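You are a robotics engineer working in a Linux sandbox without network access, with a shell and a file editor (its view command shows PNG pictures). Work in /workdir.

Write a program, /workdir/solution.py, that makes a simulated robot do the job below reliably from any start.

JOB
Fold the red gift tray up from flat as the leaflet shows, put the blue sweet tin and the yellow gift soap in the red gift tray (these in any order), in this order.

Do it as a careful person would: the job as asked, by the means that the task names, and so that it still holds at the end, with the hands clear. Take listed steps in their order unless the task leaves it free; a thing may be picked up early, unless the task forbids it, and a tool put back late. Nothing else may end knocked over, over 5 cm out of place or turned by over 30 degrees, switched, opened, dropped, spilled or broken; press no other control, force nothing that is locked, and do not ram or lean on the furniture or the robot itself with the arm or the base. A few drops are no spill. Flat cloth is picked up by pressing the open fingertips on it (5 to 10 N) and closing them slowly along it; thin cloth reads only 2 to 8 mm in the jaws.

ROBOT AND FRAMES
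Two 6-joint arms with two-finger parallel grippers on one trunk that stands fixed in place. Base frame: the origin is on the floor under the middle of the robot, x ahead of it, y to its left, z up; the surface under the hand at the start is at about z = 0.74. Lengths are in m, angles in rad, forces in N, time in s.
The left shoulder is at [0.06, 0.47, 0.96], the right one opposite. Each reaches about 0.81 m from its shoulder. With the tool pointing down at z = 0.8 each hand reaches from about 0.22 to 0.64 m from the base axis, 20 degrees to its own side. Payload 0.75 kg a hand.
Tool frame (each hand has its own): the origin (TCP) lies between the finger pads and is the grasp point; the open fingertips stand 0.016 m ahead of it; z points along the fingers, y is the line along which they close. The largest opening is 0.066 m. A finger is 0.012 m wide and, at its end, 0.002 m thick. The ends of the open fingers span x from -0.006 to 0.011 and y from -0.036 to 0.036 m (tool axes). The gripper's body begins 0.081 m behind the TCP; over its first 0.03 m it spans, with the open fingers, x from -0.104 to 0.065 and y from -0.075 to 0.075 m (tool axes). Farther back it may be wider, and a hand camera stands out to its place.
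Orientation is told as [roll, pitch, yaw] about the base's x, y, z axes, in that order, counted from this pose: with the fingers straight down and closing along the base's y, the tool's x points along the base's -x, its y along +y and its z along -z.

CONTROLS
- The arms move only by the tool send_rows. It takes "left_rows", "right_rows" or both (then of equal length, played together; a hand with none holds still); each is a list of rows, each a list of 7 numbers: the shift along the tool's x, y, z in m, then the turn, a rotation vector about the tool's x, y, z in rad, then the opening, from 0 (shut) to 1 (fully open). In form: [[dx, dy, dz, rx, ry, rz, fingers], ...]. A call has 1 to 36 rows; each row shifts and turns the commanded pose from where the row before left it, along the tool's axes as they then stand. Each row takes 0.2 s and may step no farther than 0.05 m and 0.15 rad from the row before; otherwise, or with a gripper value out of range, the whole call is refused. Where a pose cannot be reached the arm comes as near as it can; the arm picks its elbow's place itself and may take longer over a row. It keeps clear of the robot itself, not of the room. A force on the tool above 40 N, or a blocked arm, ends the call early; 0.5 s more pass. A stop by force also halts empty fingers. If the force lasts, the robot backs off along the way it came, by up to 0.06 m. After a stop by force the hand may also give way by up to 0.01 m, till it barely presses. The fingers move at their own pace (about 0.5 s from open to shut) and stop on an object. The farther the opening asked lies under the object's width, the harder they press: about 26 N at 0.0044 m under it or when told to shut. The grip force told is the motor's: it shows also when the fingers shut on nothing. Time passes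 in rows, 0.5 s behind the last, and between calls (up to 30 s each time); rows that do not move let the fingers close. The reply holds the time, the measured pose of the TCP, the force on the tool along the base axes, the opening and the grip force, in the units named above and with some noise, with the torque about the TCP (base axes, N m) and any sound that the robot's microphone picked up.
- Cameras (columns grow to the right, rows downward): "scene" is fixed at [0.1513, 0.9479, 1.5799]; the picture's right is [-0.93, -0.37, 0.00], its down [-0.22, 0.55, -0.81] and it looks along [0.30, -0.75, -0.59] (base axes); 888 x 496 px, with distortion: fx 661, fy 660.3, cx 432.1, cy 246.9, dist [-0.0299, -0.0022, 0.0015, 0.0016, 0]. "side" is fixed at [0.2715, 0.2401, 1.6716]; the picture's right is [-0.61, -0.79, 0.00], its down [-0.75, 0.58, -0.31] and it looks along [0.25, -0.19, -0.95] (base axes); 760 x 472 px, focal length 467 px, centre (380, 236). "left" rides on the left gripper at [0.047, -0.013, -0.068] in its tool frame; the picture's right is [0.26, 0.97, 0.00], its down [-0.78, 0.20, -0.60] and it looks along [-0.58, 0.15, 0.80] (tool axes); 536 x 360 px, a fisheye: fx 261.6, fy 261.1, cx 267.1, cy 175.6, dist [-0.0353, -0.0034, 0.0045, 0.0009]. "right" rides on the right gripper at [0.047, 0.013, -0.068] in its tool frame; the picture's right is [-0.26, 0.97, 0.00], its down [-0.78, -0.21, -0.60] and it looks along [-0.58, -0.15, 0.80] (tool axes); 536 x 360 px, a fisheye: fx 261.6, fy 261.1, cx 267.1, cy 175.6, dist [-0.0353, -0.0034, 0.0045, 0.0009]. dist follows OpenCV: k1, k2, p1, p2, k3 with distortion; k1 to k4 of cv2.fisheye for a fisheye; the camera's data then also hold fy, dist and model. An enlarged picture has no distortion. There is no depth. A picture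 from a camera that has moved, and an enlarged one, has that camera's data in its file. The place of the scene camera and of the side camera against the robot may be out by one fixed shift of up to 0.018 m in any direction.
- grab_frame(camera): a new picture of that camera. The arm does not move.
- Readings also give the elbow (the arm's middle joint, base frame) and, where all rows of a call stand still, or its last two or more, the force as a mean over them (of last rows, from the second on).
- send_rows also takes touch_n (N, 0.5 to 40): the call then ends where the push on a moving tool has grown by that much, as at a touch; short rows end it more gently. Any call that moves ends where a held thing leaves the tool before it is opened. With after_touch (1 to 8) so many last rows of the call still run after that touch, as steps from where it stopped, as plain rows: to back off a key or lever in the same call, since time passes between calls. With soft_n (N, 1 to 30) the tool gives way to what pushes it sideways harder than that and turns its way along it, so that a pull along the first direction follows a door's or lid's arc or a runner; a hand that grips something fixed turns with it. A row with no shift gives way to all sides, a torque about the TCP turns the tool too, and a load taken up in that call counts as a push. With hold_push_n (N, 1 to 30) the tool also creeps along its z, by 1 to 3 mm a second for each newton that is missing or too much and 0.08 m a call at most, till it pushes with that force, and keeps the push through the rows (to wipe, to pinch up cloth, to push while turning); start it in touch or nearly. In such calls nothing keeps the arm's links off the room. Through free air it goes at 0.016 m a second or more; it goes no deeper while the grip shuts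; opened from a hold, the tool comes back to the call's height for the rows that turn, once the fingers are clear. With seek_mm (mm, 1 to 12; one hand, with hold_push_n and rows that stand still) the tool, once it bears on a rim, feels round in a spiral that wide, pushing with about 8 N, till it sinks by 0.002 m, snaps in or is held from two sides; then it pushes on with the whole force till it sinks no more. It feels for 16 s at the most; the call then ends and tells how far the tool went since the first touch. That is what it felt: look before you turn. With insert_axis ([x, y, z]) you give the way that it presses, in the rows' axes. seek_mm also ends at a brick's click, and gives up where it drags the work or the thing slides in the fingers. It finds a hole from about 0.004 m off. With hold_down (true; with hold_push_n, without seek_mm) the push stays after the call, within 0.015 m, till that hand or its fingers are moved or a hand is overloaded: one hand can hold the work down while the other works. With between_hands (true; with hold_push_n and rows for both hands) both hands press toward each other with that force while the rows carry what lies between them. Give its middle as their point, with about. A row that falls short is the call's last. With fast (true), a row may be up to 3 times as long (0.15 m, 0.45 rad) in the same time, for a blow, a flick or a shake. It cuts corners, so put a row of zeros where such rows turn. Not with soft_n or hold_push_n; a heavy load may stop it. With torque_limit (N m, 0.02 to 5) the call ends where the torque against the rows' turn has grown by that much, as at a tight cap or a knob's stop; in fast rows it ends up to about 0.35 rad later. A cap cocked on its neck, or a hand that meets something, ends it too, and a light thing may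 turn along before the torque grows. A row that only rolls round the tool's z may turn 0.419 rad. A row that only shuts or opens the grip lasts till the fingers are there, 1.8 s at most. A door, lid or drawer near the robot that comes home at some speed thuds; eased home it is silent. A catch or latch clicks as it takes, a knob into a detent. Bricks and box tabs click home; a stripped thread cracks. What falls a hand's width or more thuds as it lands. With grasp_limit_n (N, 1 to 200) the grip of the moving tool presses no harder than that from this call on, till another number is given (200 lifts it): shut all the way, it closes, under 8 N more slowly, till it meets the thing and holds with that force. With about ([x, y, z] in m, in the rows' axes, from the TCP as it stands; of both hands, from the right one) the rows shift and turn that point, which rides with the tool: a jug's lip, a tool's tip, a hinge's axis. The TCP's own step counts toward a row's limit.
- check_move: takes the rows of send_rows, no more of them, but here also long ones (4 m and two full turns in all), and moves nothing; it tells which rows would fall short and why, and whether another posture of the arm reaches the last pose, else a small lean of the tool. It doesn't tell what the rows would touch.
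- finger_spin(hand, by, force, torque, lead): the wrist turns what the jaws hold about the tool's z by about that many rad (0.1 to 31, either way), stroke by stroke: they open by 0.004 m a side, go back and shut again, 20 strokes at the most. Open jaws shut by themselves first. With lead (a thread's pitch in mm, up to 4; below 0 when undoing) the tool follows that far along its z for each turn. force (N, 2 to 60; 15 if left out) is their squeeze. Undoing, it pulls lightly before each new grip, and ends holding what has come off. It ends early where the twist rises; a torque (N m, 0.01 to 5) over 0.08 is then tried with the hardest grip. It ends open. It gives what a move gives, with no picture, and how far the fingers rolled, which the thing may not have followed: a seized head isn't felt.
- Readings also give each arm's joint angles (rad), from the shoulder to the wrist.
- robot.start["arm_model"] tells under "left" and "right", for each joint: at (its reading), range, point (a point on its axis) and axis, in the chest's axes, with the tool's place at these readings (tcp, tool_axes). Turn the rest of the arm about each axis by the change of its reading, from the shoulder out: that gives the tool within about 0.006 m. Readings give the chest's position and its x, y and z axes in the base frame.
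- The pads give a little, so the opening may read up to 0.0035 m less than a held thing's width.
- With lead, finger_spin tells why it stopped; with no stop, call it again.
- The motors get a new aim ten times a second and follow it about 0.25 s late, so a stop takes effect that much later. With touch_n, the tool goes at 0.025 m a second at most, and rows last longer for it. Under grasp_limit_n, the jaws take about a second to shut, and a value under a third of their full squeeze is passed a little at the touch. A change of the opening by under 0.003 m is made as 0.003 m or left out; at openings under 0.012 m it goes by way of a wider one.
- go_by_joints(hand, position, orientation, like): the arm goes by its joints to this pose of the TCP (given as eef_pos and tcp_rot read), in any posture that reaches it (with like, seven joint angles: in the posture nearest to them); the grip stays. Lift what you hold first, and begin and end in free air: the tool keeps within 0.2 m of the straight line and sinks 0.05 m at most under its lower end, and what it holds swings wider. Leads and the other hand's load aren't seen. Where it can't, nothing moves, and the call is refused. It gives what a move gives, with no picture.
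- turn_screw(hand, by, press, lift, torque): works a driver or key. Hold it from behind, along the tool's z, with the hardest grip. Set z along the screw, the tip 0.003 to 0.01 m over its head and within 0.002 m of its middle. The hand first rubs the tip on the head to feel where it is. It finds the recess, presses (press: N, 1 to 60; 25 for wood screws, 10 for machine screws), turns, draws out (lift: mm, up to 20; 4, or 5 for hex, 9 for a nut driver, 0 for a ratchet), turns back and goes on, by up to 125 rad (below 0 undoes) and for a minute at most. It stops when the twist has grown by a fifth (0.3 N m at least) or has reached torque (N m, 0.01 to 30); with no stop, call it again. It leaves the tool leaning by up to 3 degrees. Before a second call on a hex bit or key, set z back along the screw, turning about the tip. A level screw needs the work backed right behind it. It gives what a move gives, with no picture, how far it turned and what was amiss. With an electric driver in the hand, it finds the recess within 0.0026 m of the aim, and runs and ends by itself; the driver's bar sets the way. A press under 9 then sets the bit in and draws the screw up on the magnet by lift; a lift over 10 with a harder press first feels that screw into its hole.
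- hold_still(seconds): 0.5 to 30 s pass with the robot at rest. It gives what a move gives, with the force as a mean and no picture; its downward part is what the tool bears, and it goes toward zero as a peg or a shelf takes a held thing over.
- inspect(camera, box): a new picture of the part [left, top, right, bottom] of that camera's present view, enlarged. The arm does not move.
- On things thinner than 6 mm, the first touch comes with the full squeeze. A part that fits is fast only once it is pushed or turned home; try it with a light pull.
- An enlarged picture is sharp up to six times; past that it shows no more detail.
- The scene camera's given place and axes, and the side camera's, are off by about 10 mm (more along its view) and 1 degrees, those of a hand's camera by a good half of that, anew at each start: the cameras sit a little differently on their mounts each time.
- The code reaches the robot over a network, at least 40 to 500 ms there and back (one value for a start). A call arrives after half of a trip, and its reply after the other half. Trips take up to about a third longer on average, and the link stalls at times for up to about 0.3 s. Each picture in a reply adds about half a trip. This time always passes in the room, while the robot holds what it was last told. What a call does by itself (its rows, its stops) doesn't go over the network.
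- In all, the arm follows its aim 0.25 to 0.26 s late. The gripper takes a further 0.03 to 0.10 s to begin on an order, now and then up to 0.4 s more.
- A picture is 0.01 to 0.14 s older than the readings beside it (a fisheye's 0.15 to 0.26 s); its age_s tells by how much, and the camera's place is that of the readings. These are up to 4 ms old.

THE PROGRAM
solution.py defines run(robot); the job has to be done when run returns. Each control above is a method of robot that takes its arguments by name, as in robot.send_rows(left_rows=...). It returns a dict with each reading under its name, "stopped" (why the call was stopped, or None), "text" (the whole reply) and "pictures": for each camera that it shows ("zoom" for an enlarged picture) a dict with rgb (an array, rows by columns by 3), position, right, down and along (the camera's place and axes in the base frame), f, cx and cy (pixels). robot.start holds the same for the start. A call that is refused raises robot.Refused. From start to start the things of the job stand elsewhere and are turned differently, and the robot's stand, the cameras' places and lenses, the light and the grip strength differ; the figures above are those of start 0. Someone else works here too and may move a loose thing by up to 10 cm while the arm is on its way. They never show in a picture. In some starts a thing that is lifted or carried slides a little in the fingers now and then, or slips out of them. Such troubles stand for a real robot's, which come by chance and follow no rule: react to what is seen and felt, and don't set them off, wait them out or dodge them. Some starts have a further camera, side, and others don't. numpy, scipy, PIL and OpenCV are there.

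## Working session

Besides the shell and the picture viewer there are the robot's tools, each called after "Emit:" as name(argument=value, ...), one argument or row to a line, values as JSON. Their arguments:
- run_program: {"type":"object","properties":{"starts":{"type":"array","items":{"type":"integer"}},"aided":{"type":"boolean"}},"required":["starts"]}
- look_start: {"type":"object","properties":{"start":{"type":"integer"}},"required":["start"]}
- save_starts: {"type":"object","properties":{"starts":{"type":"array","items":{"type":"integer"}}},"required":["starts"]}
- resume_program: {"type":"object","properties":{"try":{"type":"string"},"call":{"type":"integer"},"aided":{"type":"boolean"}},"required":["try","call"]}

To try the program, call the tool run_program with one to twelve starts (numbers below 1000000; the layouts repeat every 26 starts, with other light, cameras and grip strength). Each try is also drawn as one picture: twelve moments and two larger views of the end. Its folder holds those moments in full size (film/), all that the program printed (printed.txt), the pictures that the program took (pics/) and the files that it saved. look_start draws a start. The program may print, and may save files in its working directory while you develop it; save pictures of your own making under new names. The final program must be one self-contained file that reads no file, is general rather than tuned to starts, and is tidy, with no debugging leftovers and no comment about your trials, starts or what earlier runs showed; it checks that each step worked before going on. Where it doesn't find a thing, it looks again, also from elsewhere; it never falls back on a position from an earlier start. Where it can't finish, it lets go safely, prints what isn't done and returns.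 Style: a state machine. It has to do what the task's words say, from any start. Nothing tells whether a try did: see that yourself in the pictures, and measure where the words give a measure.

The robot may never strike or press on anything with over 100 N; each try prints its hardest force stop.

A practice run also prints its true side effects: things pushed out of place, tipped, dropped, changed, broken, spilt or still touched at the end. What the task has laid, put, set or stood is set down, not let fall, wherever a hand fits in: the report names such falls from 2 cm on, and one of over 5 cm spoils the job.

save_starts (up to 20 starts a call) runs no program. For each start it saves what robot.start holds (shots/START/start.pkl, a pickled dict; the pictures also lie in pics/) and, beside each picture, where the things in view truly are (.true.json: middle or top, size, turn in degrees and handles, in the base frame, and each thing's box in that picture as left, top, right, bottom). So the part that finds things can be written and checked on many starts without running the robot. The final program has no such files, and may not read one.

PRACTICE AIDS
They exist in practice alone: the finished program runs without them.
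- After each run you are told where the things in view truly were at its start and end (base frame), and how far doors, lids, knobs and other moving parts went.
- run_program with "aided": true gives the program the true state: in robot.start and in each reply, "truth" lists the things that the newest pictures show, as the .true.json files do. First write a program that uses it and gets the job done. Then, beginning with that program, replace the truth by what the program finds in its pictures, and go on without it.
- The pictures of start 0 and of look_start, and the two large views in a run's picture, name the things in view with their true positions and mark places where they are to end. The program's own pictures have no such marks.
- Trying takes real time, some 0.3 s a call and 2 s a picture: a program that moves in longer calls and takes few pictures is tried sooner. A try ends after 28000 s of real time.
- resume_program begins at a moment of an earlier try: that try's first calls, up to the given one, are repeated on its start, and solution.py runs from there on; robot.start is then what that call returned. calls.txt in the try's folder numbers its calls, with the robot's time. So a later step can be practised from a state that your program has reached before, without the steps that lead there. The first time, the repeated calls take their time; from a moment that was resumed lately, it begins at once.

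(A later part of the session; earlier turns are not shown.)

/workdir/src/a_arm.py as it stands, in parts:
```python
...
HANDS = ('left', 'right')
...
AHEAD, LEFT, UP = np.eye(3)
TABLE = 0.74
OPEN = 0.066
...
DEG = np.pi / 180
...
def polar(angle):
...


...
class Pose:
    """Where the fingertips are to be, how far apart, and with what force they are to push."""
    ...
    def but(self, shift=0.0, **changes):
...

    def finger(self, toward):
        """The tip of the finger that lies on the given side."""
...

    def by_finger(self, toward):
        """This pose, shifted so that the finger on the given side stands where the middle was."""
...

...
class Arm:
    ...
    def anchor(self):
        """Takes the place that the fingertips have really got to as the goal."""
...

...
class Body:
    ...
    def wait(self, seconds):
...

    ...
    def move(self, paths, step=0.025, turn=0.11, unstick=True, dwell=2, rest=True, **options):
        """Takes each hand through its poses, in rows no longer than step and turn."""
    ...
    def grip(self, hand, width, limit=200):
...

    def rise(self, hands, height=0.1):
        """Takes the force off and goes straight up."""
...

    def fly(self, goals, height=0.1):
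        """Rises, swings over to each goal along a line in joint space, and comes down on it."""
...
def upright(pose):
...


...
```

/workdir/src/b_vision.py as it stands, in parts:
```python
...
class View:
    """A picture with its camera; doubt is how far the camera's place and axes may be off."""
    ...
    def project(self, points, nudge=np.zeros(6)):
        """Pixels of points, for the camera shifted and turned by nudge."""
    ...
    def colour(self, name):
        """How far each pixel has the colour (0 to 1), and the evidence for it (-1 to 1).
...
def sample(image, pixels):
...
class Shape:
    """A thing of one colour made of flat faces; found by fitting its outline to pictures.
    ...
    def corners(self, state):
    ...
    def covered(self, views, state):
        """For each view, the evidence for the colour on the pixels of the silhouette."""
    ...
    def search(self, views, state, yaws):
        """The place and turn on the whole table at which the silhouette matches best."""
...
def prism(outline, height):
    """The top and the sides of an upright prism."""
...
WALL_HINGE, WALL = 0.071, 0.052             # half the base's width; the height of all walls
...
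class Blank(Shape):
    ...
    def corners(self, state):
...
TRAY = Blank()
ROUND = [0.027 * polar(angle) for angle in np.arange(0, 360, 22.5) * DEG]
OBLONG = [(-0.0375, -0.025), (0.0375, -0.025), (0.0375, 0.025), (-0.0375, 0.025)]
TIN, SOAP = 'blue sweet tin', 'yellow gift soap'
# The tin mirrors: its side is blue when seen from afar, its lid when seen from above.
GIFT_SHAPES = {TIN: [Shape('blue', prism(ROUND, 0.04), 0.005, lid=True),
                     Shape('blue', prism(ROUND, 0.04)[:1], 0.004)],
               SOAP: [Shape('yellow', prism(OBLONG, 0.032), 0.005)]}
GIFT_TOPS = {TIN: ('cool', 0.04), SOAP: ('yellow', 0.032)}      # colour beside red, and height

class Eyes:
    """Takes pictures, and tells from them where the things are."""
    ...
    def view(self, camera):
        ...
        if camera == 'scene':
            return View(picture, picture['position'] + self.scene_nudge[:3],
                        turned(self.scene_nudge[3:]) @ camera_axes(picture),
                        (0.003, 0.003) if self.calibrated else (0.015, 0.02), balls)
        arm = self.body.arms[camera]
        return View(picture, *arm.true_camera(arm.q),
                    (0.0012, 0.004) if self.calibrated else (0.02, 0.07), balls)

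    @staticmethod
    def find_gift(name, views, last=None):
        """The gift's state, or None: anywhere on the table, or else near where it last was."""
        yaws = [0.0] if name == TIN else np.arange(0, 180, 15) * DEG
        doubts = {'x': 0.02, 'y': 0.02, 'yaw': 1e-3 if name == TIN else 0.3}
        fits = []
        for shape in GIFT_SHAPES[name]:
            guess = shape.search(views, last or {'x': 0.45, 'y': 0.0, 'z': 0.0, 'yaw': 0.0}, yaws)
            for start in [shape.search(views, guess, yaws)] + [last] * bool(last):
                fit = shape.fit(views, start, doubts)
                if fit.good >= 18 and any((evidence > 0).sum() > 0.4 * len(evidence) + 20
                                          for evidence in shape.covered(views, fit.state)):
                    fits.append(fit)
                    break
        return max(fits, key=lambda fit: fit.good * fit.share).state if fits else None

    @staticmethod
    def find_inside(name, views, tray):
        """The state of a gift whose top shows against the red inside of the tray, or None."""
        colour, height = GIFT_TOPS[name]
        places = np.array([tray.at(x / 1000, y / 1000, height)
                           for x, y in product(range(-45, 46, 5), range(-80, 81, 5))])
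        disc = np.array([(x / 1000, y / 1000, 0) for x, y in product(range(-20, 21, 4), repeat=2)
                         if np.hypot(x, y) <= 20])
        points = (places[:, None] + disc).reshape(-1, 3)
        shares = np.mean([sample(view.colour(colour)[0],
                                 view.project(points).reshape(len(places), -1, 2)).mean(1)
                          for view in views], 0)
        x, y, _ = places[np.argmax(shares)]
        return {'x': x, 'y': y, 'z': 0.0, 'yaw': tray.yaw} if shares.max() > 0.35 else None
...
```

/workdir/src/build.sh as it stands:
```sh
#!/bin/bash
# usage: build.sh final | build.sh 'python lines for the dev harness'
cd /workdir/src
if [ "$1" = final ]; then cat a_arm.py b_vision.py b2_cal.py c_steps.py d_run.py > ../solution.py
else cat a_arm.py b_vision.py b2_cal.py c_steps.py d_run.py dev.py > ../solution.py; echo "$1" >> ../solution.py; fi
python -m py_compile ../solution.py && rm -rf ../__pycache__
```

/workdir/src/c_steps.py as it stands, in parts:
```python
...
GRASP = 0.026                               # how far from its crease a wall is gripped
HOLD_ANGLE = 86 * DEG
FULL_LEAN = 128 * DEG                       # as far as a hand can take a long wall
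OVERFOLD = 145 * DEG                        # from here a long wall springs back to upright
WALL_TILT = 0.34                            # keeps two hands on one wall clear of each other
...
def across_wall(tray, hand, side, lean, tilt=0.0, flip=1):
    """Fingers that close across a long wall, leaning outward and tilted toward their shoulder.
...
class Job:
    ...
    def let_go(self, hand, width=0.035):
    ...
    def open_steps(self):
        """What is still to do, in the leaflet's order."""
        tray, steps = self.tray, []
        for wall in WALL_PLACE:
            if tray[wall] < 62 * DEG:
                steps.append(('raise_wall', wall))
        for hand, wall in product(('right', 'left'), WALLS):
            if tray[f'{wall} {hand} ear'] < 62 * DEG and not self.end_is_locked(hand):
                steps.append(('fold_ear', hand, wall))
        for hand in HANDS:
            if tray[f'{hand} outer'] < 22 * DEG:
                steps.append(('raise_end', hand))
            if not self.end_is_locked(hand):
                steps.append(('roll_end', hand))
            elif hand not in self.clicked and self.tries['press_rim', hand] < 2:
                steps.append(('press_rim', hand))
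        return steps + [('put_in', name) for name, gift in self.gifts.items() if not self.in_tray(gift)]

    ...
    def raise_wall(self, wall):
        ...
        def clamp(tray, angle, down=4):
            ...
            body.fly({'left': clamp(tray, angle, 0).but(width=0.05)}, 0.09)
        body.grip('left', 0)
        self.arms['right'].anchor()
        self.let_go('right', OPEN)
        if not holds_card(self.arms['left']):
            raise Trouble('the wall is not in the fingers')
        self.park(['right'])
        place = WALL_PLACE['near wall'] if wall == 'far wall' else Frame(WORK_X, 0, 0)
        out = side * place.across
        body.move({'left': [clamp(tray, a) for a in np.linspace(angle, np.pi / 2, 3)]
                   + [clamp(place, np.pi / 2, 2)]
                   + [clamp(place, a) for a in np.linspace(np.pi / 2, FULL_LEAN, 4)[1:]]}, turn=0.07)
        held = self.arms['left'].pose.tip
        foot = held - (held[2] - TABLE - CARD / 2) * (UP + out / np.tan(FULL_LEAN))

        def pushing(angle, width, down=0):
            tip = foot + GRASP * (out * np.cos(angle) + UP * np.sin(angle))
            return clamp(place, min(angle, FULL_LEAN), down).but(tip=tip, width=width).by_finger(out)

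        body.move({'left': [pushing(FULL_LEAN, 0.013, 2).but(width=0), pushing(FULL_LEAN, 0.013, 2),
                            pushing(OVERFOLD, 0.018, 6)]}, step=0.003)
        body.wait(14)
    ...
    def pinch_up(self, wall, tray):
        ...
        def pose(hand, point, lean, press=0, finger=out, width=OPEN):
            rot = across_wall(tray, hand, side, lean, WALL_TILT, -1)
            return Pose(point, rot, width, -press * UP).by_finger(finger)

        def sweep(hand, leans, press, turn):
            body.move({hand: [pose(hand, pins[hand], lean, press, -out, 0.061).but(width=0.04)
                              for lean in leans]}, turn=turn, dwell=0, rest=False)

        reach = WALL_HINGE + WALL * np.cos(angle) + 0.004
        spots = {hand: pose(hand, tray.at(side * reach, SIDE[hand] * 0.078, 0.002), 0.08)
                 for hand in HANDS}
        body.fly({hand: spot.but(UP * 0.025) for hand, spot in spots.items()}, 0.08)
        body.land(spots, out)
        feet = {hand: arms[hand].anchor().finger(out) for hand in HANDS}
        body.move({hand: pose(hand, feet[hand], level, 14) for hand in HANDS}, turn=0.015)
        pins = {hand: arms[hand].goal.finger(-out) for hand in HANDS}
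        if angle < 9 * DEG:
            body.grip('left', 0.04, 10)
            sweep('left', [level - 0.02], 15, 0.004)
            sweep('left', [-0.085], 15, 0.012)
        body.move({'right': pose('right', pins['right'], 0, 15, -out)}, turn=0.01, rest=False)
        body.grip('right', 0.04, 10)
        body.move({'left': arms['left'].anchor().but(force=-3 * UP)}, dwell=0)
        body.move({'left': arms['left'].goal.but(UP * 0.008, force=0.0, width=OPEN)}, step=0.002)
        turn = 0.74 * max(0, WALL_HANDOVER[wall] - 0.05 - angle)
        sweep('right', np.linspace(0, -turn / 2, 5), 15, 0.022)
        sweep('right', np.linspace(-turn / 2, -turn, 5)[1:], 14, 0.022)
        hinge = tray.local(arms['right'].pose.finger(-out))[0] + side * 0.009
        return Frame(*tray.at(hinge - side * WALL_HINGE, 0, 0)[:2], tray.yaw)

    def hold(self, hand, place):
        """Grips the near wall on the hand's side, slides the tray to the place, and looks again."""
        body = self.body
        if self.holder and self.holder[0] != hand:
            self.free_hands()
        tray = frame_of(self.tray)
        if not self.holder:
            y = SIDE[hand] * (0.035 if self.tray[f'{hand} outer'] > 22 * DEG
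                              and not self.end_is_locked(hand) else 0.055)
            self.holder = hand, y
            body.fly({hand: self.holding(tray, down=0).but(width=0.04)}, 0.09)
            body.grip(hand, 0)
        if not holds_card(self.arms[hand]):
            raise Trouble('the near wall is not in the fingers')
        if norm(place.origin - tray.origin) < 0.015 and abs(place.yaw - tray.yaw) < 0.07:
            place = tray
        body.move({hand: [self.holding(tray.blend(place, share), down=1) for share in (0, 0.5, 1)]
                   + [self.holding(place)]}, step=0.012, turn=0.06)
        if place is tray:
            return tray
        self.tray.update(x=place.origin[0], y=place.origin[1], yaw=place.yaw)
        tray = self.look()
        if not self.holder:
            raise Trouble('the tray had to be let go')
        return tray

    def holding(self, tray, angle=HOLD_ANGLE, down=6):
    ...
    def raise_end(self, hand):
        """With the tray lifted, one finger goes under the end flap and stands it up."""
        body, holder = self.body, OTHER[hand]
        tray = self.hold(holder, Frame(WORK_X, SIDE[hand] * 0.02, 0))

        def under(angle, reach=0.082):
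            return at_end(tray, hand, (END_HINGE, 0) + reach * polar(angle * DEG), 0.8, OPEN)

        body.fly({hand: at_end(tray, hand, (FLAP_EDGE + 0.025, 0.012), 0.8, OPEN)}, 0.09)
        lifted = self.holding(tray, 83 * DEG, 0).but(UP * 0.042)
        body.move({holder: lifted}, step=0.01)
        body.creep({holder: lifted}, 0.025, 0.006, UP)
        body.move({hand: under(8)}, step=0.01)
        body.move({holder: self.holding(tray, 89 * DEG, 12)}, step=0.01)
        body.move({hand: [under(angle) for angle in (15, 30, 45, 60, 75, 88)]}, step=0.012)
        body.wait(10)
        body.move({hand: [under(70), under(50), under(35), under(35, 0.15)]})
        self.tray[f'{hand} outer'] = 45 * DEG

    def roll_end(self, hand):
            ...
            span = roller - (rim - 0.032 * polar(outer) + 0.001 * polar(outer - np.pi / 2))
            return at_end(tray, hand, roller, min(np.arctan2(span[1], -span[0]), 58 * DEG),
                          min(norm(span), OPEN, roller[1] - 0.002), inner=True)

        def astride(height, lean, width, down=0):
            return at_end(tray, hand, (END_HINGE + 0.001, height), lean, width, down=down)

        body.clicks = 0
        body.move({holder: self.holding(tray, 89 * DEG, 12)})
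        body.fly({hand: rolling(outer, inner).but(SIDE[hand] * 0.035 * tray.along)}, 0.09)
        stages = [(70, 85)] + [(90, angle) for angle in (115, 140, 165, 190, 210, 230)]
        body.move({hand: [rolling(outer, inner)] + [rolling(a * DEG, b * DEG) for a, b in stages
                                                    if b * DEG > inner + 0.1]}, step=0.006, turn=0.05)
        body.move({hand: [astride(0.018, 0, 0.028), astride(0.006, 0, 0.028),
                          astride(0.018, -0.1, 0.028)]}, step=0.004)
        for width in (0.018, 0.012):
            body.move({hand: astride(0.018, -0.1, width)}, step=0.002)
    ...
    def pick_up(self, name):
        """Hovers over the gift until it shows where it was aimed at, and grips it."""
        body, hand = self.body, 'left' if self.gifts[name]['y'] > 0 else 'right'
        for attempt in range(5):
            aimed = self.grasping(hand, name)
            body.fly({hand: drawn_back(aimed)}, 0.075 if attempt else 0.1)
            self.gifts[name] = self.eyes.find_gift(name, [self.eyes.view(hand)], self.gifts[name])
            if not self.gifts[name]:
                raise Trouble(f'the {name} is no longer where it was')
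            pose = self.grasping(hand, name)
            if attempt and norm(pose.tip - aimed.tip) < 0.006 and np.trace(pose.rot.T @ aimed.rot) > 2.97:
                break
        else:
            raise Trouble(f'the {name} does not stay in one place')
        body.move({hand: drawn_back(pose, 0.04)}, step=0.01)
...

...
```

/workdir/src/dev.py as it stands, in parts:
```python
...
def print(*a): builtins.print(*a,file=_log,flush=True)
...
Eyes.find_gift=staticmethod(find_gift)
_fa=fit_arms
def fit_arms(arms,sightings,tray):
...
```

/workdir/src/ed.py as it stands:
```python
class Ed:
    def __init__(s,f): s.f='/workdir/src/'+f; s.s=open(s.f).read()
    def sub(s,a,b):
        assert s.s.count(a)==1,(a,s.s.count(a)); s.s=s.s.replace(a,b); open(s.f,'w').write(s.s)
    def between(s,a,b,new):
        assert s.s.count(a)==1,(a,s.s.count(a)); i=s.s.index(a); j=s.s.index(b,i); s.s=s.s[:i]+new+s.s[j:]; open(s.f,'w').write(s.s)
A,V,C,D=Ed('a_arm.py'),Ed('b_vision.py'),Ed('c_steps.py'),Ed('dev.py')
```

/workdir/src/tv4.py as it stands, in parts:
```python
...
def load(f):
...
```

```bash
cd /workdir; f(){ grep -E 'pinch_up|sweep|STATE raise_wall|not in the' runs/$1/log.txt | grep -v ' fly \| land ' | sed 's/^  \.//; s/pinch_up:[0-9]* //; s/raise_wall:[0-9]* //; s/  */ /g; s/-0\([, ]\)/0\1/g; s/([-0-9,]*) //' | cut -c1-70 | grep -E 'grip|sweep|not in' | head -$2; echo; }; for r in 057_start1 057_start5 057_start8 056_start0; do echo $r; f $r 13; done; diff <(sed -n '/def pinch_up/,/def hold(/p' runs/057_start1/solution.py) <(sed -n '/def pinch_up/,/def hold(/p' src/c_steps.py) | grep '^<' | cut -c1-130
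```

```text
057_start1
80 grip |l 95,90,2 e-1,1,-1 F-7,2,17 w59.5
81 sweep |l 95,90,3 e1,1,0 F13,-10,14 w59.3
82 sweep F8 |l 95,90,6 e1,1,0 F13,-10,13 w59.2
84 grip F8 |r 94,-85,3 e-3,-1,0 F5,4,10 w59.2
88 sweep F11 |r 88,-85,21 e0,-2,-5 F2,1,14 w46.9
raise_wall far wall: the wall is not in the fingers
114 grip F11 |r 95,-85,3 e-2,-1,0 F3,3,12 w59.3
117 sweep F48 |r 91,-84,20 e1,-2,-3 F1,0,15 w48.1
139 grip F76 |l -92,91,3 e-2,0,0 F0,-1,15 w58.0
140 sweep F76 |l -91,92,3 e-4,0,0 F-12,9,23 w58.0
141 sweep N7 F76 |l -91,92,6 e-3,0,0 F-13,10,22 w57.8
143 grip N7 F76 |r -89,-88,3 e2,-2,0 F-5,-5,19 w60.7
146 sweep N55 F76 |r -80,-88,22 e2,-2,-2 F-11,-8,19 w56.1

057_start5
79 grip |l 101,87,2 e-1,1,0 F-6,2,16 w60.5
80 sweep |l 101,87,3 e1,1,1 F11,-7,14 w60.5
81 sweep F8 |l 100,87,5 e1,1,1 F11,-7,14 w60.1
83 grip F8 |r 100,-92,3 e-1,-1,-1 F6,6,6 w59.8
87 sweep F5 |r 94,-94,19 e0,-3,-7 F4,0,14 w45.7
raise_wall far wall: the wall is not in the fingers
114 grip F5 |l 101,84,2 e-2,1,0 F-5,3,16 w60.5
115 sweep F7 |l 101,84,3 e1,1,0 F11,-8,13 w60.1
116 sweep F12 |l 101,84,5 e1,1,0 F11,-9,14 w59.8
118 grip F12 |r 97,-92,2 e-2,-1,-1 F5,3,7 w61.9
122 sweep F9 |r 91,-94,19 e-1,-2,-7 F1,-2,15 w45.7
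raise_wall far wall: the wall is not in the fingers
157 grip F6 |l 100,87,2 e-1,1,0 F-2,-1,17 w60.8

057_start8
96 grip |l 104,94,2 e0,1,0 F-3,1,21 w58.1
97 sweep |l 104,94,3 e2,1,0 F8,-9,17 w57.8
98 sweep F7 |l 104,94,5 e2,1,0 F8,-9,17 w57.8
100 grip F7 |r 103,-90,3 e-2,-1,0 F-2,2,16 w60.1
104 sweep |r 89,-90,20 e0,0,0 F-2,-1,2 w46.5
132 grip |l 106,88,2 e1,2,0 F1,-3,13 w55.4
133 sweep |l 106,88,3 e3,2,0 F13,-10,9 w55.4
134 sweep |l 103,89,5 e-2,2,-1 F7,-5,11 w45.9
136 grip |r 103,-89,3 e-2,0,0 F0,0,8 w61.4
140 sweep |r 86,-87,20 e-5,0,-5 F4,5,12 w45.9
raise_wall far wall: the wall is not in the fingers
165 grip |l 105,89,2 e1,1,0 F0,0,13 w55.1
166 sweep |l 105,89,3 e3,1,0 F12,-12,10 w55.1

056_start0

<             body.move({hand: [pose(hand, pins[hand], lean, press, -out, 0.061).but(width=0.046)
<         spots = {hand: pose(hand, tray.at(side * reach, SIDE[hand] * 0.086, 0.002), 0.08)
<             body.grip('left', 0.046, 10)
<         body.move({'right': pose('right', pins['right'], 0, 13, -out)}, turn=0.01, rest=False)
<         body.grip('right', 0.046, 6)
<         sweep('right', np.linspace(0, -turn, 9), 12, 0.025)
```

```bash
cd /workdir; grep -n 'gift yell' runs/068_start8/log.txt | head; cd src; cat > tv5.py <<'EOF'
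import sys,pickle
exec(''.join(open(f).read() for f in('a_arm.py','b_vision.py','b2_cal.py','c_steps.py')))
rows=[]
for f in sys.argv[1:]:
    vs,last,s,name,tr=pickle.load(open(f,'rb'))
    views=[View({**l,'rgb':cv2.imdecode(l['rgb'],1)},*r) for l,*r in vs]; v=views[0]
    s=Eyes.find_gift(name,views,last); t=[x for x in tr if x['name']==name][0]
    print(f[8:],{k:round(x,3) for k,x in last.items()},s and {k:round(x,3) for k,x in s.items()},t['centre'])
    sh=GIFT_SHAPES[name][0]; c=sh.corners(s or last); px=v.project(c); m=px.mean(0); h=70; size=260; k=size/2/h
    M=np.array([[k,0,-k*(m[0]-h)],[0,k,-k*(m[1]-h)]])
    a=cv2.warpAffine(v.lens['rgb'],M,(size,size),flags=cv2.INTER_CUBIC); e=cv2.warpAffine(((v.colour(sh.colour)[1]+1)*127).astype(np.uint8),M,(size,size)); e=np.dstack([e]*3)
    for l in sh.loops: cv2.polylines(e,[((px[l]-m+h)*k).astype(np.int32)],True,(255,60,0),1)
    rows.append(np.vstack([a,e]))
cv2.imwrite('/workdir/pics/a.png',np.hstack(rows)[...,::-1])
EOF
python tv5.py ../runs/068_start5/gift0297.pkl ../runs/068_start16/gift035[0-9].pkl ../runs/068_start8/gift0052.pkl
```

```text
28:   gift yell 0.573 -0.244 err [12.  2.]
30:   gift yell 0.573 -0.244 err [12.  2.]
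52:   gift yell 0.629 -0.183 err [12.  2.]
54:   gift yell 0.630 -0.183 err [13.  2.]
344:   gift yell None err False
068_start5/gift0297.pkl {'x': np.float64(0.68), 'y': np.float64(0.249), 'z': 0.0, 'yaw': np.float64(-0.0)} None [0.663, 0.253, 0.76]Traceback (most recent call last):
  File "/workdir/src/tv5.py", line 5, in <module>
    vs,last,s,name,tr=pickle.load(open(f,'rb'))
                                  ~~~~^^^^^^^^
FileNotFoundError: [Errno 2] No such file or directory: '../runs/068_start16/gift035[0-9].pkl'
```

View /workdir/pics/a.png

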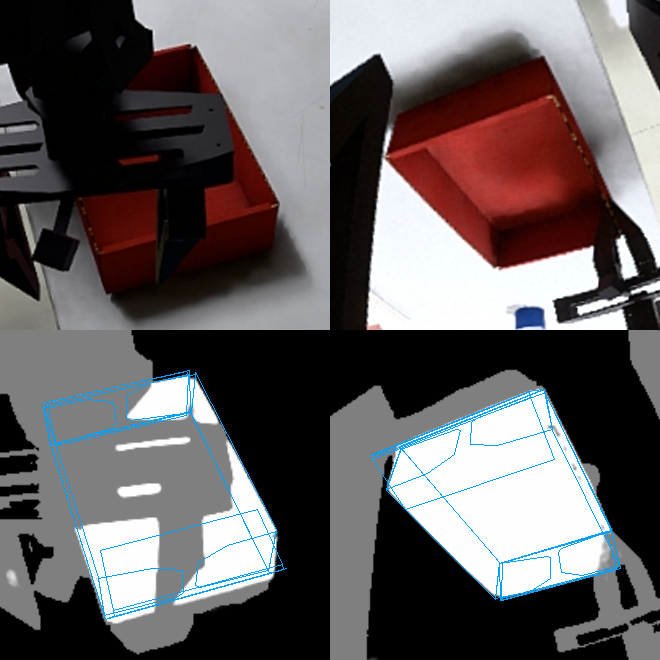

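```bash
cd /workdir/src; ls ../runs/068_start16/gift* ../runs/068_start10/gift*| tr '\n' ' '; python tv5.py ../runs/068_start5/gift0297.pkl $(ls ../runs/068_start16/gift* | sed -n '1p;3p') $(ls ../runs/068_start10/gift* | head -1) | sed 's/np.float64//g'
```

```text
../runs/068_start10/gift0050.pkl ../runs/068_start10/gift0052.pkl ../runs/068_start16/gift0048.pkl ../runs/068_start16/gift0050.pkl ../runs/068_start16/gift0361.pkl ../runs/068_start16/gift0363.pkl ../runs/068_start16/gift0384.pkl ../runs/068_start16/gift0386.pkl 068_start5/gift0297.pkl {'x': (0.68), 'y': (0.249), 'z': 0.0, 'yaw': (-0.0)} None [0.663, 0.253, 0.76]
068_start16/gift0048.pkl {'x': (0.323), 'y': (0.314), 'z': 0.0, 'yaw': (0.0)} {'x': (0.32), 'y': (0.312), 'z': 0.0, 'yaw': (-0.0)} [0.32, 0.31, 0.76]
068_start16/gift0361.pkl {'x': (0.518), 'y': (0.337), 'z': 0.0, 'yaw': (-0.0)} {'x': (0.521), 'y': (0.339), 'z': 0.0, 'yaw': (-0.0)} [0.514, 0.332, 0.76]
068_start10/gift0050.pkl {'x': (0.479), 'y': (0.29), 'z': 0.0, 'yaw': (0.0)} {'x': (0.476), 'y': (0.287), 'z': 0.0, 'yaw': (0.0)} [0.47, 0.285, 0.76]
```

View /workdir/pics/a.png

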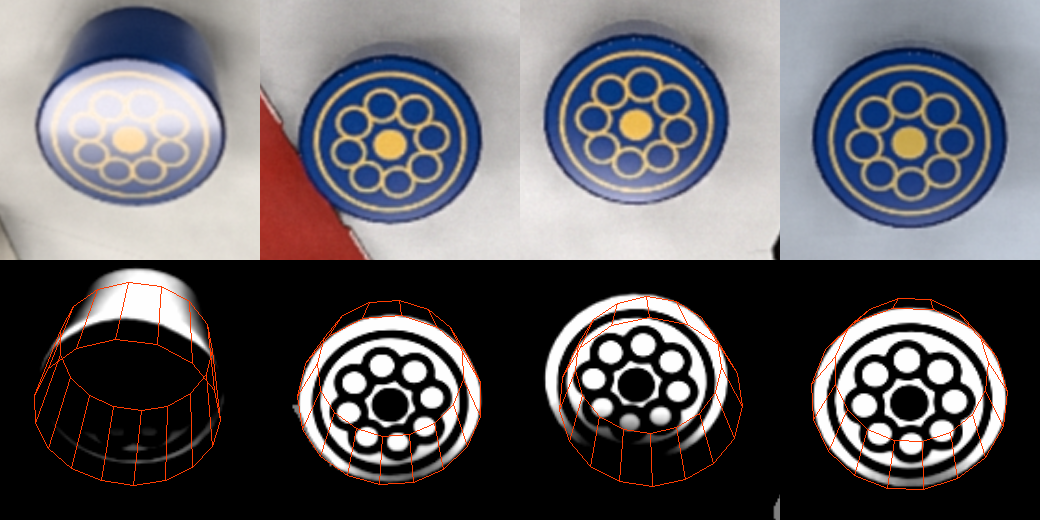

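```bash
cd /workdir/src; cat > tv6.py <<'EOF'
import sys,pickle
exec(''.join(open(f).read() for f in('a_arm.py','b_vision.py','b2_cal.py','c_steps.py')))
for f in sys.argv[1:]:
    vs,last,s,name,tr=pickle.load(open(f,'rb'))
    if name!=TIN: continue
    views=[View({**l,'rgb':cv2.imdecode(l['rgb'],1)},*r) for l,*r in vs]; t=[x for x in tr if x['name']==name][0]['centre']
    o=f[8:-4]
    for shape in GIFT_SHAPES[name]:
        g=shape.search(views,last,[0.]); g=shape.search(views,g,[0.])
        for st in (g,last):
            fit=shape.fit(views,st,{'x':.02,'y':.02,'yaw':1e-3}); ev=shape.covered(views,fit.state)[0]
            o+=f" | {(fit.state['x']-t[0])*1000:.0f},{(fit.state['y']-t[1])*1000:.0f} g{fit.good} {fit.share:.1f} c{(ev>0).mean():.2f}"
    print(o)
EOF
python tv6.py ../runs/06[0-8]*/gift*.pkl
```

```text
065_start10/gift0050 | 7,1 g63 0.7 c0.31 | 12,5 g47 0.5 c0.64 | 6,1 g43 1.0 c0.54 | 6,1 g43 1.0 c0.54
065_start10/gift0052 | 7,1 g61 0.6 c0.30 | 7,1 g61 0.6 c0.28 | 6,1 g43 1.0 c0.54 | 6,1 g43 1.0 c0.54
065_start16/gift0098 | 8,4 g55 0.6 c0.67 | 1,2 g46 0.5 c0.26 | -0,2 g38 0.9 c0.51 | -0,2 g38 0.9 c0.51
065_start16/gift0100 | 6,-4 g54 0.7 c0.67 | 1,2 g43 0.5 c0.27 | 0,2 g39 0.9 c0.49 | 0,2 g39 0.9 c0.49
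065_start16/gift0102 | 1,2 g58 0.6 c0.29 | 4,-4 g52 0.5 c0.61 | 0,2 g47 1.0 c0.54 | 0,2 g47 1.0 c0.54
065_start16/gift0104 | 6,-4 g52 0.6 c0.65 | 1,2 g43 0.5 c0.24 | 0,2 g40 1.0 c0.50 | 0,2 g40 1.0 c0.50
068_start10/gift0050 | 7,2 g63 0.6 c0.31 | 12,6 g49 0.6 c0.66 | 6,2 g44 1.0 c0.55 | 6,2 g44 1.0 c0.55
068_start10/gift0052 | 7,2 g58 0.6 c0.28 | 7,2 g58 0.6 c0.27 | 6,2 g42 1.0 c0.54 | 6,2 g42 1.0 c0.54
068_start16/gift0048 | 14,-2 g49 0.6 c0.64 | 1,2 g50 0.5 c0.22 | 0,2 g40 1.0 c0.51 | 0,2 g40 1.0 c0.51
068_start16/gift0050 | 6,-3 g50 0.6 c0.65 | 1,2 g43 0.5 c0.27 | 0,2 g38 0.9 c0.48 | 0,2 g38 0.9 c0.48
068_start16/gift0361 | 1,3 g58 0.7 c0.24 | 7,7 g52 0.6 c0.66 | 0,3 g34 0.8 c0.43 | 7,2 g11 0.2 c0.32
068_start16/gift0363 | 1,3 g60 0.7 c0.31 | 7,7 g56 0.6 c0.63 | 0,3 g37 0.8 c0.48 | 7,3 g11 0.2 c0.37
068_start5/gift0297 | 21,-5 g8 0.1 c0.31 | 21,-5 g9 0.1 c0.31 | 25,-91 g0 0.0 c0.00 | 8,-2 g3 0.1 c0.05
068_start5/gift0313 | 21,-5 g12 0.2 c0.30 | 21,-5 g9 0.1 c0.32 | 25,-87 g0 0.0 c0.00 | 8,-2 g3 0.1 c0.05
068_start5/gift0329 | 21,-5 g8 0.1 c0.28 | 21,-5 g8 0.1 c0.29 | 29,-91 g0 0.0 c0.00 | 8,-2 g4 0.1 c0.06
```

```bash
cd /workdir/src; cat > e.py <<'EOF'
from ed import *
V.sub('''    @staticmethod
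    def find_inside''','''    @staticmethod
    def find_lid(view, near):
        """The tin's state from the gold ring on its lid, which shows from close by even in glare."""
        cell, half = 0.001, 150
        xs, ys = (near[key] + cell * np.arange(-half, half + 1) for key in 'xy')
        grid = np.stack(np.meshgrid(xs, ys, TABLE + TIN_HEIGHT, indexing='ij'), -1).reshape(-1, 3)
        red, _, blue = np.moveaxis(view.rgb, -1, 0)
        gold = sample((red - blue) / (red + blue + 30), view.project(grid).reshape(len(xs), -1, 2))

        def shifted(radius, angle):
            return cv2.warpAffine(gold, np.c_[np.eye(2), radius / cell * polar(angle)], gold.shape)

        ridges = [shifted(LID_RING, angle) - np.maximum(shifted(LID_RING - 0.0022, angle),
                                                        shifted(LID_RING + 0.0022, angle))
                  for angle in np.arange(0, 360, 15) * DEG]
        scores = np.percentile(ridges, 25, axis=0)
        row, column = np.unravel_index(np.argmax(scores), scores.shape)
        print('ring', round(scores.max(), 3), round(np.where(np.hypot(*(np.indices(scores.shape) - np.array([row, column])[:, None, None])) > 5, scores, -1).max(), 3), end=' ')
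        return {**near, 'x': xs[row], 'y': ys[column]} if scores.max() > 0.03 else None

    @staticmethod
    def find_inside''')
V.sub("ROUND = [","TIN_HEIGHT, SOAP_HEIGHT, LID_RING = 0.04, 0.032, 0.0225\nROUND = [")
V.sub("[Shape('blue', prism(ROUND, 0.04), 0.005, lid=True)","[Shape('blue', prism(ROUND, TIN_HEIGHT), 0.005, lid=True)")
V.sub("prism(ROUND, 0.04)[:1]","prism(ROUND, TIN_HEIGHT)[:1]")
V.sub("prism(OBLONG, 0.032)","prism(OBLONG, SOAP_HEIGHT)")
V.sub("GIFT_TOPS = {TIN: ('cool', 0.04), SOAP: ('yellow', 0.032)}      # colour beside red, and height","GIFT_TOPS = {TIN: ('cool', TIN_HEIGHT), SOAP: ('yellow', SOAP_HEIGHT)}      # as seen beside red")
EOF
python e.py; cat > tv6.py <<'EOF'
import sys,pickle
exec(''.join(open(f).read() for f in('a_arm.py','b_vision.py','b2_cal.py','c_steps.py')))
for f in sys.argv[1:]:
    vs,last,s,name,tr=pickle.load(open(f,'rb'))
    views=[View({**l,'rgb':cv2.imdecode(l['rgb'],1)},*r) for l,*r in vs]; t=[x for x in tr if x['name']==name][0]['centre']
    print(f[8:-4],name[:4],end=' ')
    for LID_RING in ((.022,.0225,.023) if name==TIN else (.0225,)):
        s=Eyes.find_lid(views[0],last)
    print(s and f"{(s['x']-t[0])*1000:.0f},{(s['y']-t[1])*1000:.0f}")
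EOF
python tv6.py ../runs/065_start1*/gift*[08].pkl ../runs/068_start{16,5,8}/gift*.pkl
```

```text
065_start10/gift0050 blue ring 0.108 0.0 ring 0.0 0.0 ring 0.0 0.0 None
065_start16/gift0098 blue ring 0.222 0.0 ring 0.0 0.0 ring 0.0 0.0 None
065_start16/gift0100 blue ring 0.195 0.0 ring 0.0 0.0 ring 0.0 0.0 None
068_start16/gift0048 blue ring 0.188 0.0 ring 0.0 0.0 ring 0.0 0.0 None
068_start16/gift0050 blue ring 0.163 0.0 ring 0.0 0.0 ring 0.0 0.0 None
068_start16/gift0361 blue ring 0.002 0.0 ring 0.0 0.0 ring 0.0 0.0 None
068_start16/gift0363 blue ring 0.006 0.0 ring 0.0 0.0 ring 0.0 0.0 None
068_start16/gift0384 yell ring 0.0 0.0 None
068_start16/gift0386 yell ring 0.0 0.0 None
068_start5/gift0050 yell ring 0.0 0.0 None
068_start5/gift0052 yell ring 0.0 0.0 None
068_start5/gift0297 blue ring 0.0 0.0 ring 0.0 0.0 ring 0.0 0.0 None
068_start5/gift0313 blue ring 0.0 0.0 ring 0.0 0.0 ring 0.0 0.0 None
068_start5/gift0329 blue ring 0.0 0.0 ring 0.0 0.0 ring 0.0 0.0 None
068_start8/gift0050 yell ring 0.0 0.0 None
068_start8/gift0052 yell ring 0.0 0.0 None
068_start8/gift0075 yell ring 0.0 0.0 None
068_start8/gift0077 yell ring 0.0 0.0 None
```

```bash
cd /workdir/src; sed -i 's/(.022,.0225,.023)/(.020,.0205,.021,.0215,.022)/' tv6.py; python tv6.py ../runs/065_start1*/gift*[8].pkl ../runs/068_start{16,5}/gift*[173].pkl | sed 's/ring//g'; python - <<'EOF'
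import pickle,glob
for f in ('../runs/068_start5/gift0297.pkl','../runs/068_start16/gift0048.pkl','../runs/065_start10/gift0050.pkl'):
    print([ (x['name'],x.get('size')) for x in pickle.load(open(f,'rb'))[4] if 'tin' in x['name'] or 'soap' in x['name']])
EOF
```

```text
065_start16/gift0098 blue  0.0 0.0  0.0 0.0  0.215 0.0  0.336 0.0  0.222 0.0 -0,2
068_start16/gift0361 blue  0.0 0.0  0.013 0.0  0.227 0.0  0.231 0.0  0.002 0.0 None
068_start16/gift0363 blue  0.0 0.0  0.0 0.0  0.247 0.0  0.236 0.0  0.006 0.0 None
068_start5/gift0297 blue  0.0 0.0  0.023 0.0  0.054 0.0  0.04 0.0  0.0 0.0 None
068_start5/gift0313 blue  0.0 0.0  0.044 0.0  0.06 0.0  0.037 0.0  0.0 0.0 None
[('blue sweet tin', [0.054, 0.054, 0.04]), ('yellow gift soap', [0.075, 0.05, 0.032])]
[('blue sweet tin', [0.054, 0.054, 0.04]), ('yellow gift soap', [0.075, 0.05, 0.032])]
[('blue sweet tin', [0.054, 0.054, 0.04]), ('yellow gift soap', [0.075, 0.05, 0.032])]
```

```bash
cd /workdir/src; cat > e.py <<'EOF'
from ed import *
V.sub("0.032, 0.0225","0.032, 0.0212")
V.between("        def shifted(radius, angle):","        scores = np.percentile",'''        def most(angle, *offsets):
            shifts = [(LID_RING + offset) / cell * polar(angle) for offset in offsets]
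            return np.max([cv2.warpAffine(gold, np.c_[np.eye(2), s], gold.shape) for s in shifts], 0)

        ridges = [most(angle, -0.0005, 0, 0.0005) - most(angle, -0.0025, 0.0025)
                  for angle in np.arange(0, 360, 15) * DEG]
''')
EOF
python e.py; sed -i 's/(.020,.0205,.021,.0215,.022)/(.0212,)/; s/(.0225,)/(.0212,)/' tv6.py; python tv6.py ../runs/065_start1*/gift*[08].pkl ../runs/068_start{16,5,8}/gift*[1-9].pkl | sed 's/ring//g'
```

```text
065_start10/gift0050 blue  0.463 0.0 6,1
065_start16/gift0098 blue  0.336 0.0 -0,2
065_start16/gift0100 blue  0.319 0.0 -0,2
068_start16/gift0048 blue  0.364 0.0 0,2
068_start16/gift0361 blue  0.242 0.0 0,3
068_start16/gift0363 blue  0.347 0.0 0,2
068_start16/gift0384 yell  0.001 0.0 None
068_start16/gift0386 yell  0.0 0.0 None
068_start5/gift0052 yell  0.0 0.0 None
068_start5/gift0297 blue  0.065 0.0 10,-2
068_start5/gift0313 blue  0.067 0.0 9,-2
068_start5/gift0329 blue  0.061 0.0 9,-2
068_start8/gift0052 yell  0.001 0.0 None
068_start8/gift0075 yell  0.0 0.0 None
068_start8/gift0077 yell  0.0 0.0 None
```

```bash
cd /workdir/src; cat > e.py <<'EOF'
from ed import *
V.between("        print('ring'","        return {**near","")
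V.sub("scores.max() > 0.03","scores.max() > 0.02")
C.sub("HOLD_ANGLE = 86 * DEG","HOLD_ANGLE = 88 * DEG")
C.sub("OVERFOLD = 145 * DEG                        # from here a long wall springs back to upright","OVERFOLD = 147 * DEG                        # from here a long wall springs back to upright")
C.sub("""        out = side * place.across
""","")
C.between("        held = self.arms['left'].pose.tip\n","    def pinch_up",'''        body.wait(8 if wall == 'far wall' else 14)
        body.move({'left': [clamp(place, a, 2) for a in np.linspace(FULL_LEAN, HOLD_ANGLE, 4)[1:]]},
                  turn=0.07)
        if wall == 'far wall':
            self.overfold(place)
        else:
            self.let_go('left')
        self.tray.update({'x': place.origin[0], 'y': 0.0, 'yaw': 0.0, wall: 80 * DEG})

    def overfold(self, tray):
        """One finger pins the base while the other pushes the far wall further than a grip can.

        No hand is free for this wall later on, and its ears fit under the ends only if it is upright.
        """
        body, arm, out = self.body, self.arms['left'], tray.across

        def pinning(pin, wall_angle, width, press):
            rot = across_wall(tray, 'left', 1, np.pi / 2 - wall_angle, WALL_TILT, -1)
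            return {'left': Pose(pin, rot, width, -press * UP).by_finger(-out)}

        foot = arm.pose.tip - (arm.pose.tip[2] - TABLE - 0.003) * UP - 0.001 * out
        body.grip('left', OPEN)
        body.move(pinning(foot - 0.044 * out + 0.015 * UP, np.pi / 2, OPEN, 0), step=0.006, dwell=0)
        body.move(pinning(foot - 0.044 * out, np.pi / 2, OPEN, 7), step=0.004)
        pin = arm.anchor().finger(-out)
        width = ((foot - pin) @ out - 0.003) * np.sin(OVERFOLD) / np.cos(OVERFOLD - FULL_LEAN)
        body.move(pinning(pin, FULL_LEAN, OPEN, 12), turn=0.05, dwell=0, rest=False)
        body.move(pinning(pin, FULL_LEAN, width, 12), step=0.002)
        body.wait(14)
        body.move(pinning(pin, FULL_LEAN, OPEN, 8), step=0.004)
        body.rise(['left'])

''')
C.sub("""            return Pose(point, rot, width, -press * UP).by_finger(finger)

        def sweep(hand, leans, press, turn):
            body.move({hand: [pose(hand, pins[hand], lean, press, -out, 0.061).but(width=0.04)
                              for lean in leans]}, turn=turn, dwell=0, rest=False)
""","""            return Pose(point, rot, width, -press * (UP + 0.28 * out)).by_finger(finger)

        def sweep(hand, leans, press, turn):
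            body.move({hand: [pose(hand, pins[hand], lean, press, -out, 0.061).but(width=0.044)
                              for lean in leans]}, turn=turn, dwell=0, rest=False)
""")
C.sub("""        body.move({hand: pose(hand, feet[hand], level, 14) for hand in HANDS}, turn=0.015)
""","""        body.move({hand: pose(hand, feet[hand], level).but(force=-15 * UP) for hand in HANDS},
                  turn=0.015)
""")
C.sub("""            body.grip('left', 0.04, 10)
            sweep('left', [level - 0.02], 15, 0.004)
            sweep('left', [-0.085], 15, 0.012)
        body.move({'right': pose('right', pins['right'], 0, 15, -out)}, turn=0.01, rest=False)
        body.grip('right', 0.04, 10)
""","""            body.grip('left', 0.044, 10)
            sweep('left', [level - 0.02], press, 0.004)
            sweep('left', [-0.085], press, 0.012)
        body.move({'right': pose('right', pins['right'], 0, press, -out)}, turn=0.01, rest=False)
        body.grip('right', 0.044, 9)
""")
C.sub("""        sweep('right', np.linspace(0, -turn / 2, 5), 15, 0.022)
""","""        sweep('right', np.linspace(0, -turn / 2, 5), press, 0.022)
""")
C.sub("""        reach = WALL_HINGE + WALL * np.cos(angle) + 0.004
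""","""        press = 19 if wall == 'far wall' else 14
        reach = WALL_HINGE + WALL * np.cos(angle) + 0.004
""")
C.sub("self.holding(tray, 83 * DEG, 0)","self.holding(tray, 76 * DEG, 0)")
C.sub("body.move({holder: self.holding(tray, 89 * DEG, 12)}, step=0.01)","body.move({holder: self.holding(tray, down=12)}, step=0.01)")
C.sub("body.move({holder: self.holding(tray, 89 * DEG, 12)})","body.move({holder: self.holding(tray, down=12)})")
C.sub("""            body.fly({hand: self.holding(tray, down=0).but(width=0.04)}, 0.09)
""","""            stands = np.clip(self.tray['near wall'], 60 * DEG, HOLD_ANGLE)
            body.fly({hand: self.holding(tray, stands, 0).but(width=0.04)}, 0.09)
""")
C.sub("""            if tray[wall] < 62 * DEG:
""","""            mendable = (self.tries['raise_wall', wall] < 6 and not self.clicked
                        and max(tray[f'{wall} {hand} ear'] for hand in HANDS) < 30 * DEG)
            if tray[wall] < (77 if wall == 'far wall' and mendable else 62) * DEG:
""")
C.sub("""            self.gifts[name] = self.eyes.find_gift(name, [self.eyes.view(hand)], self.gifts[name])
""","""            view, last = self.eyes.view(hand), self.gifts[name]
            self.gifts[name] = (name == TIN and self.eyes.find_lid(view, last)
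                                or self.eyes.find_gift(name, [view], last))
""")
D.sub("_fa=fit_arms","""_fl=Eyes.find_lid
def find_lid(view,last):
    s=_fl(view,last); t=[x for x in DEV['truth'] if x['name']==TIN]
    print('   gift lid',s and f"{s['x']:.3f} {s['y']:.3f}",'err',s and t and ((np.array([s['x'],s['y']])-t[0]['centre'][:2])*1000).round()); return s
Eyes.find_lid=staticmethod(find_lid)
_fa=fit_arms""")
EOF
python e.py; ./build.sh "STOP=lambda j:j.state[0]=='fold_ear' or j.tries[j.state]>3 and j.state[0] not in('survey','drag_blank')"
```

```text
(no output)
```

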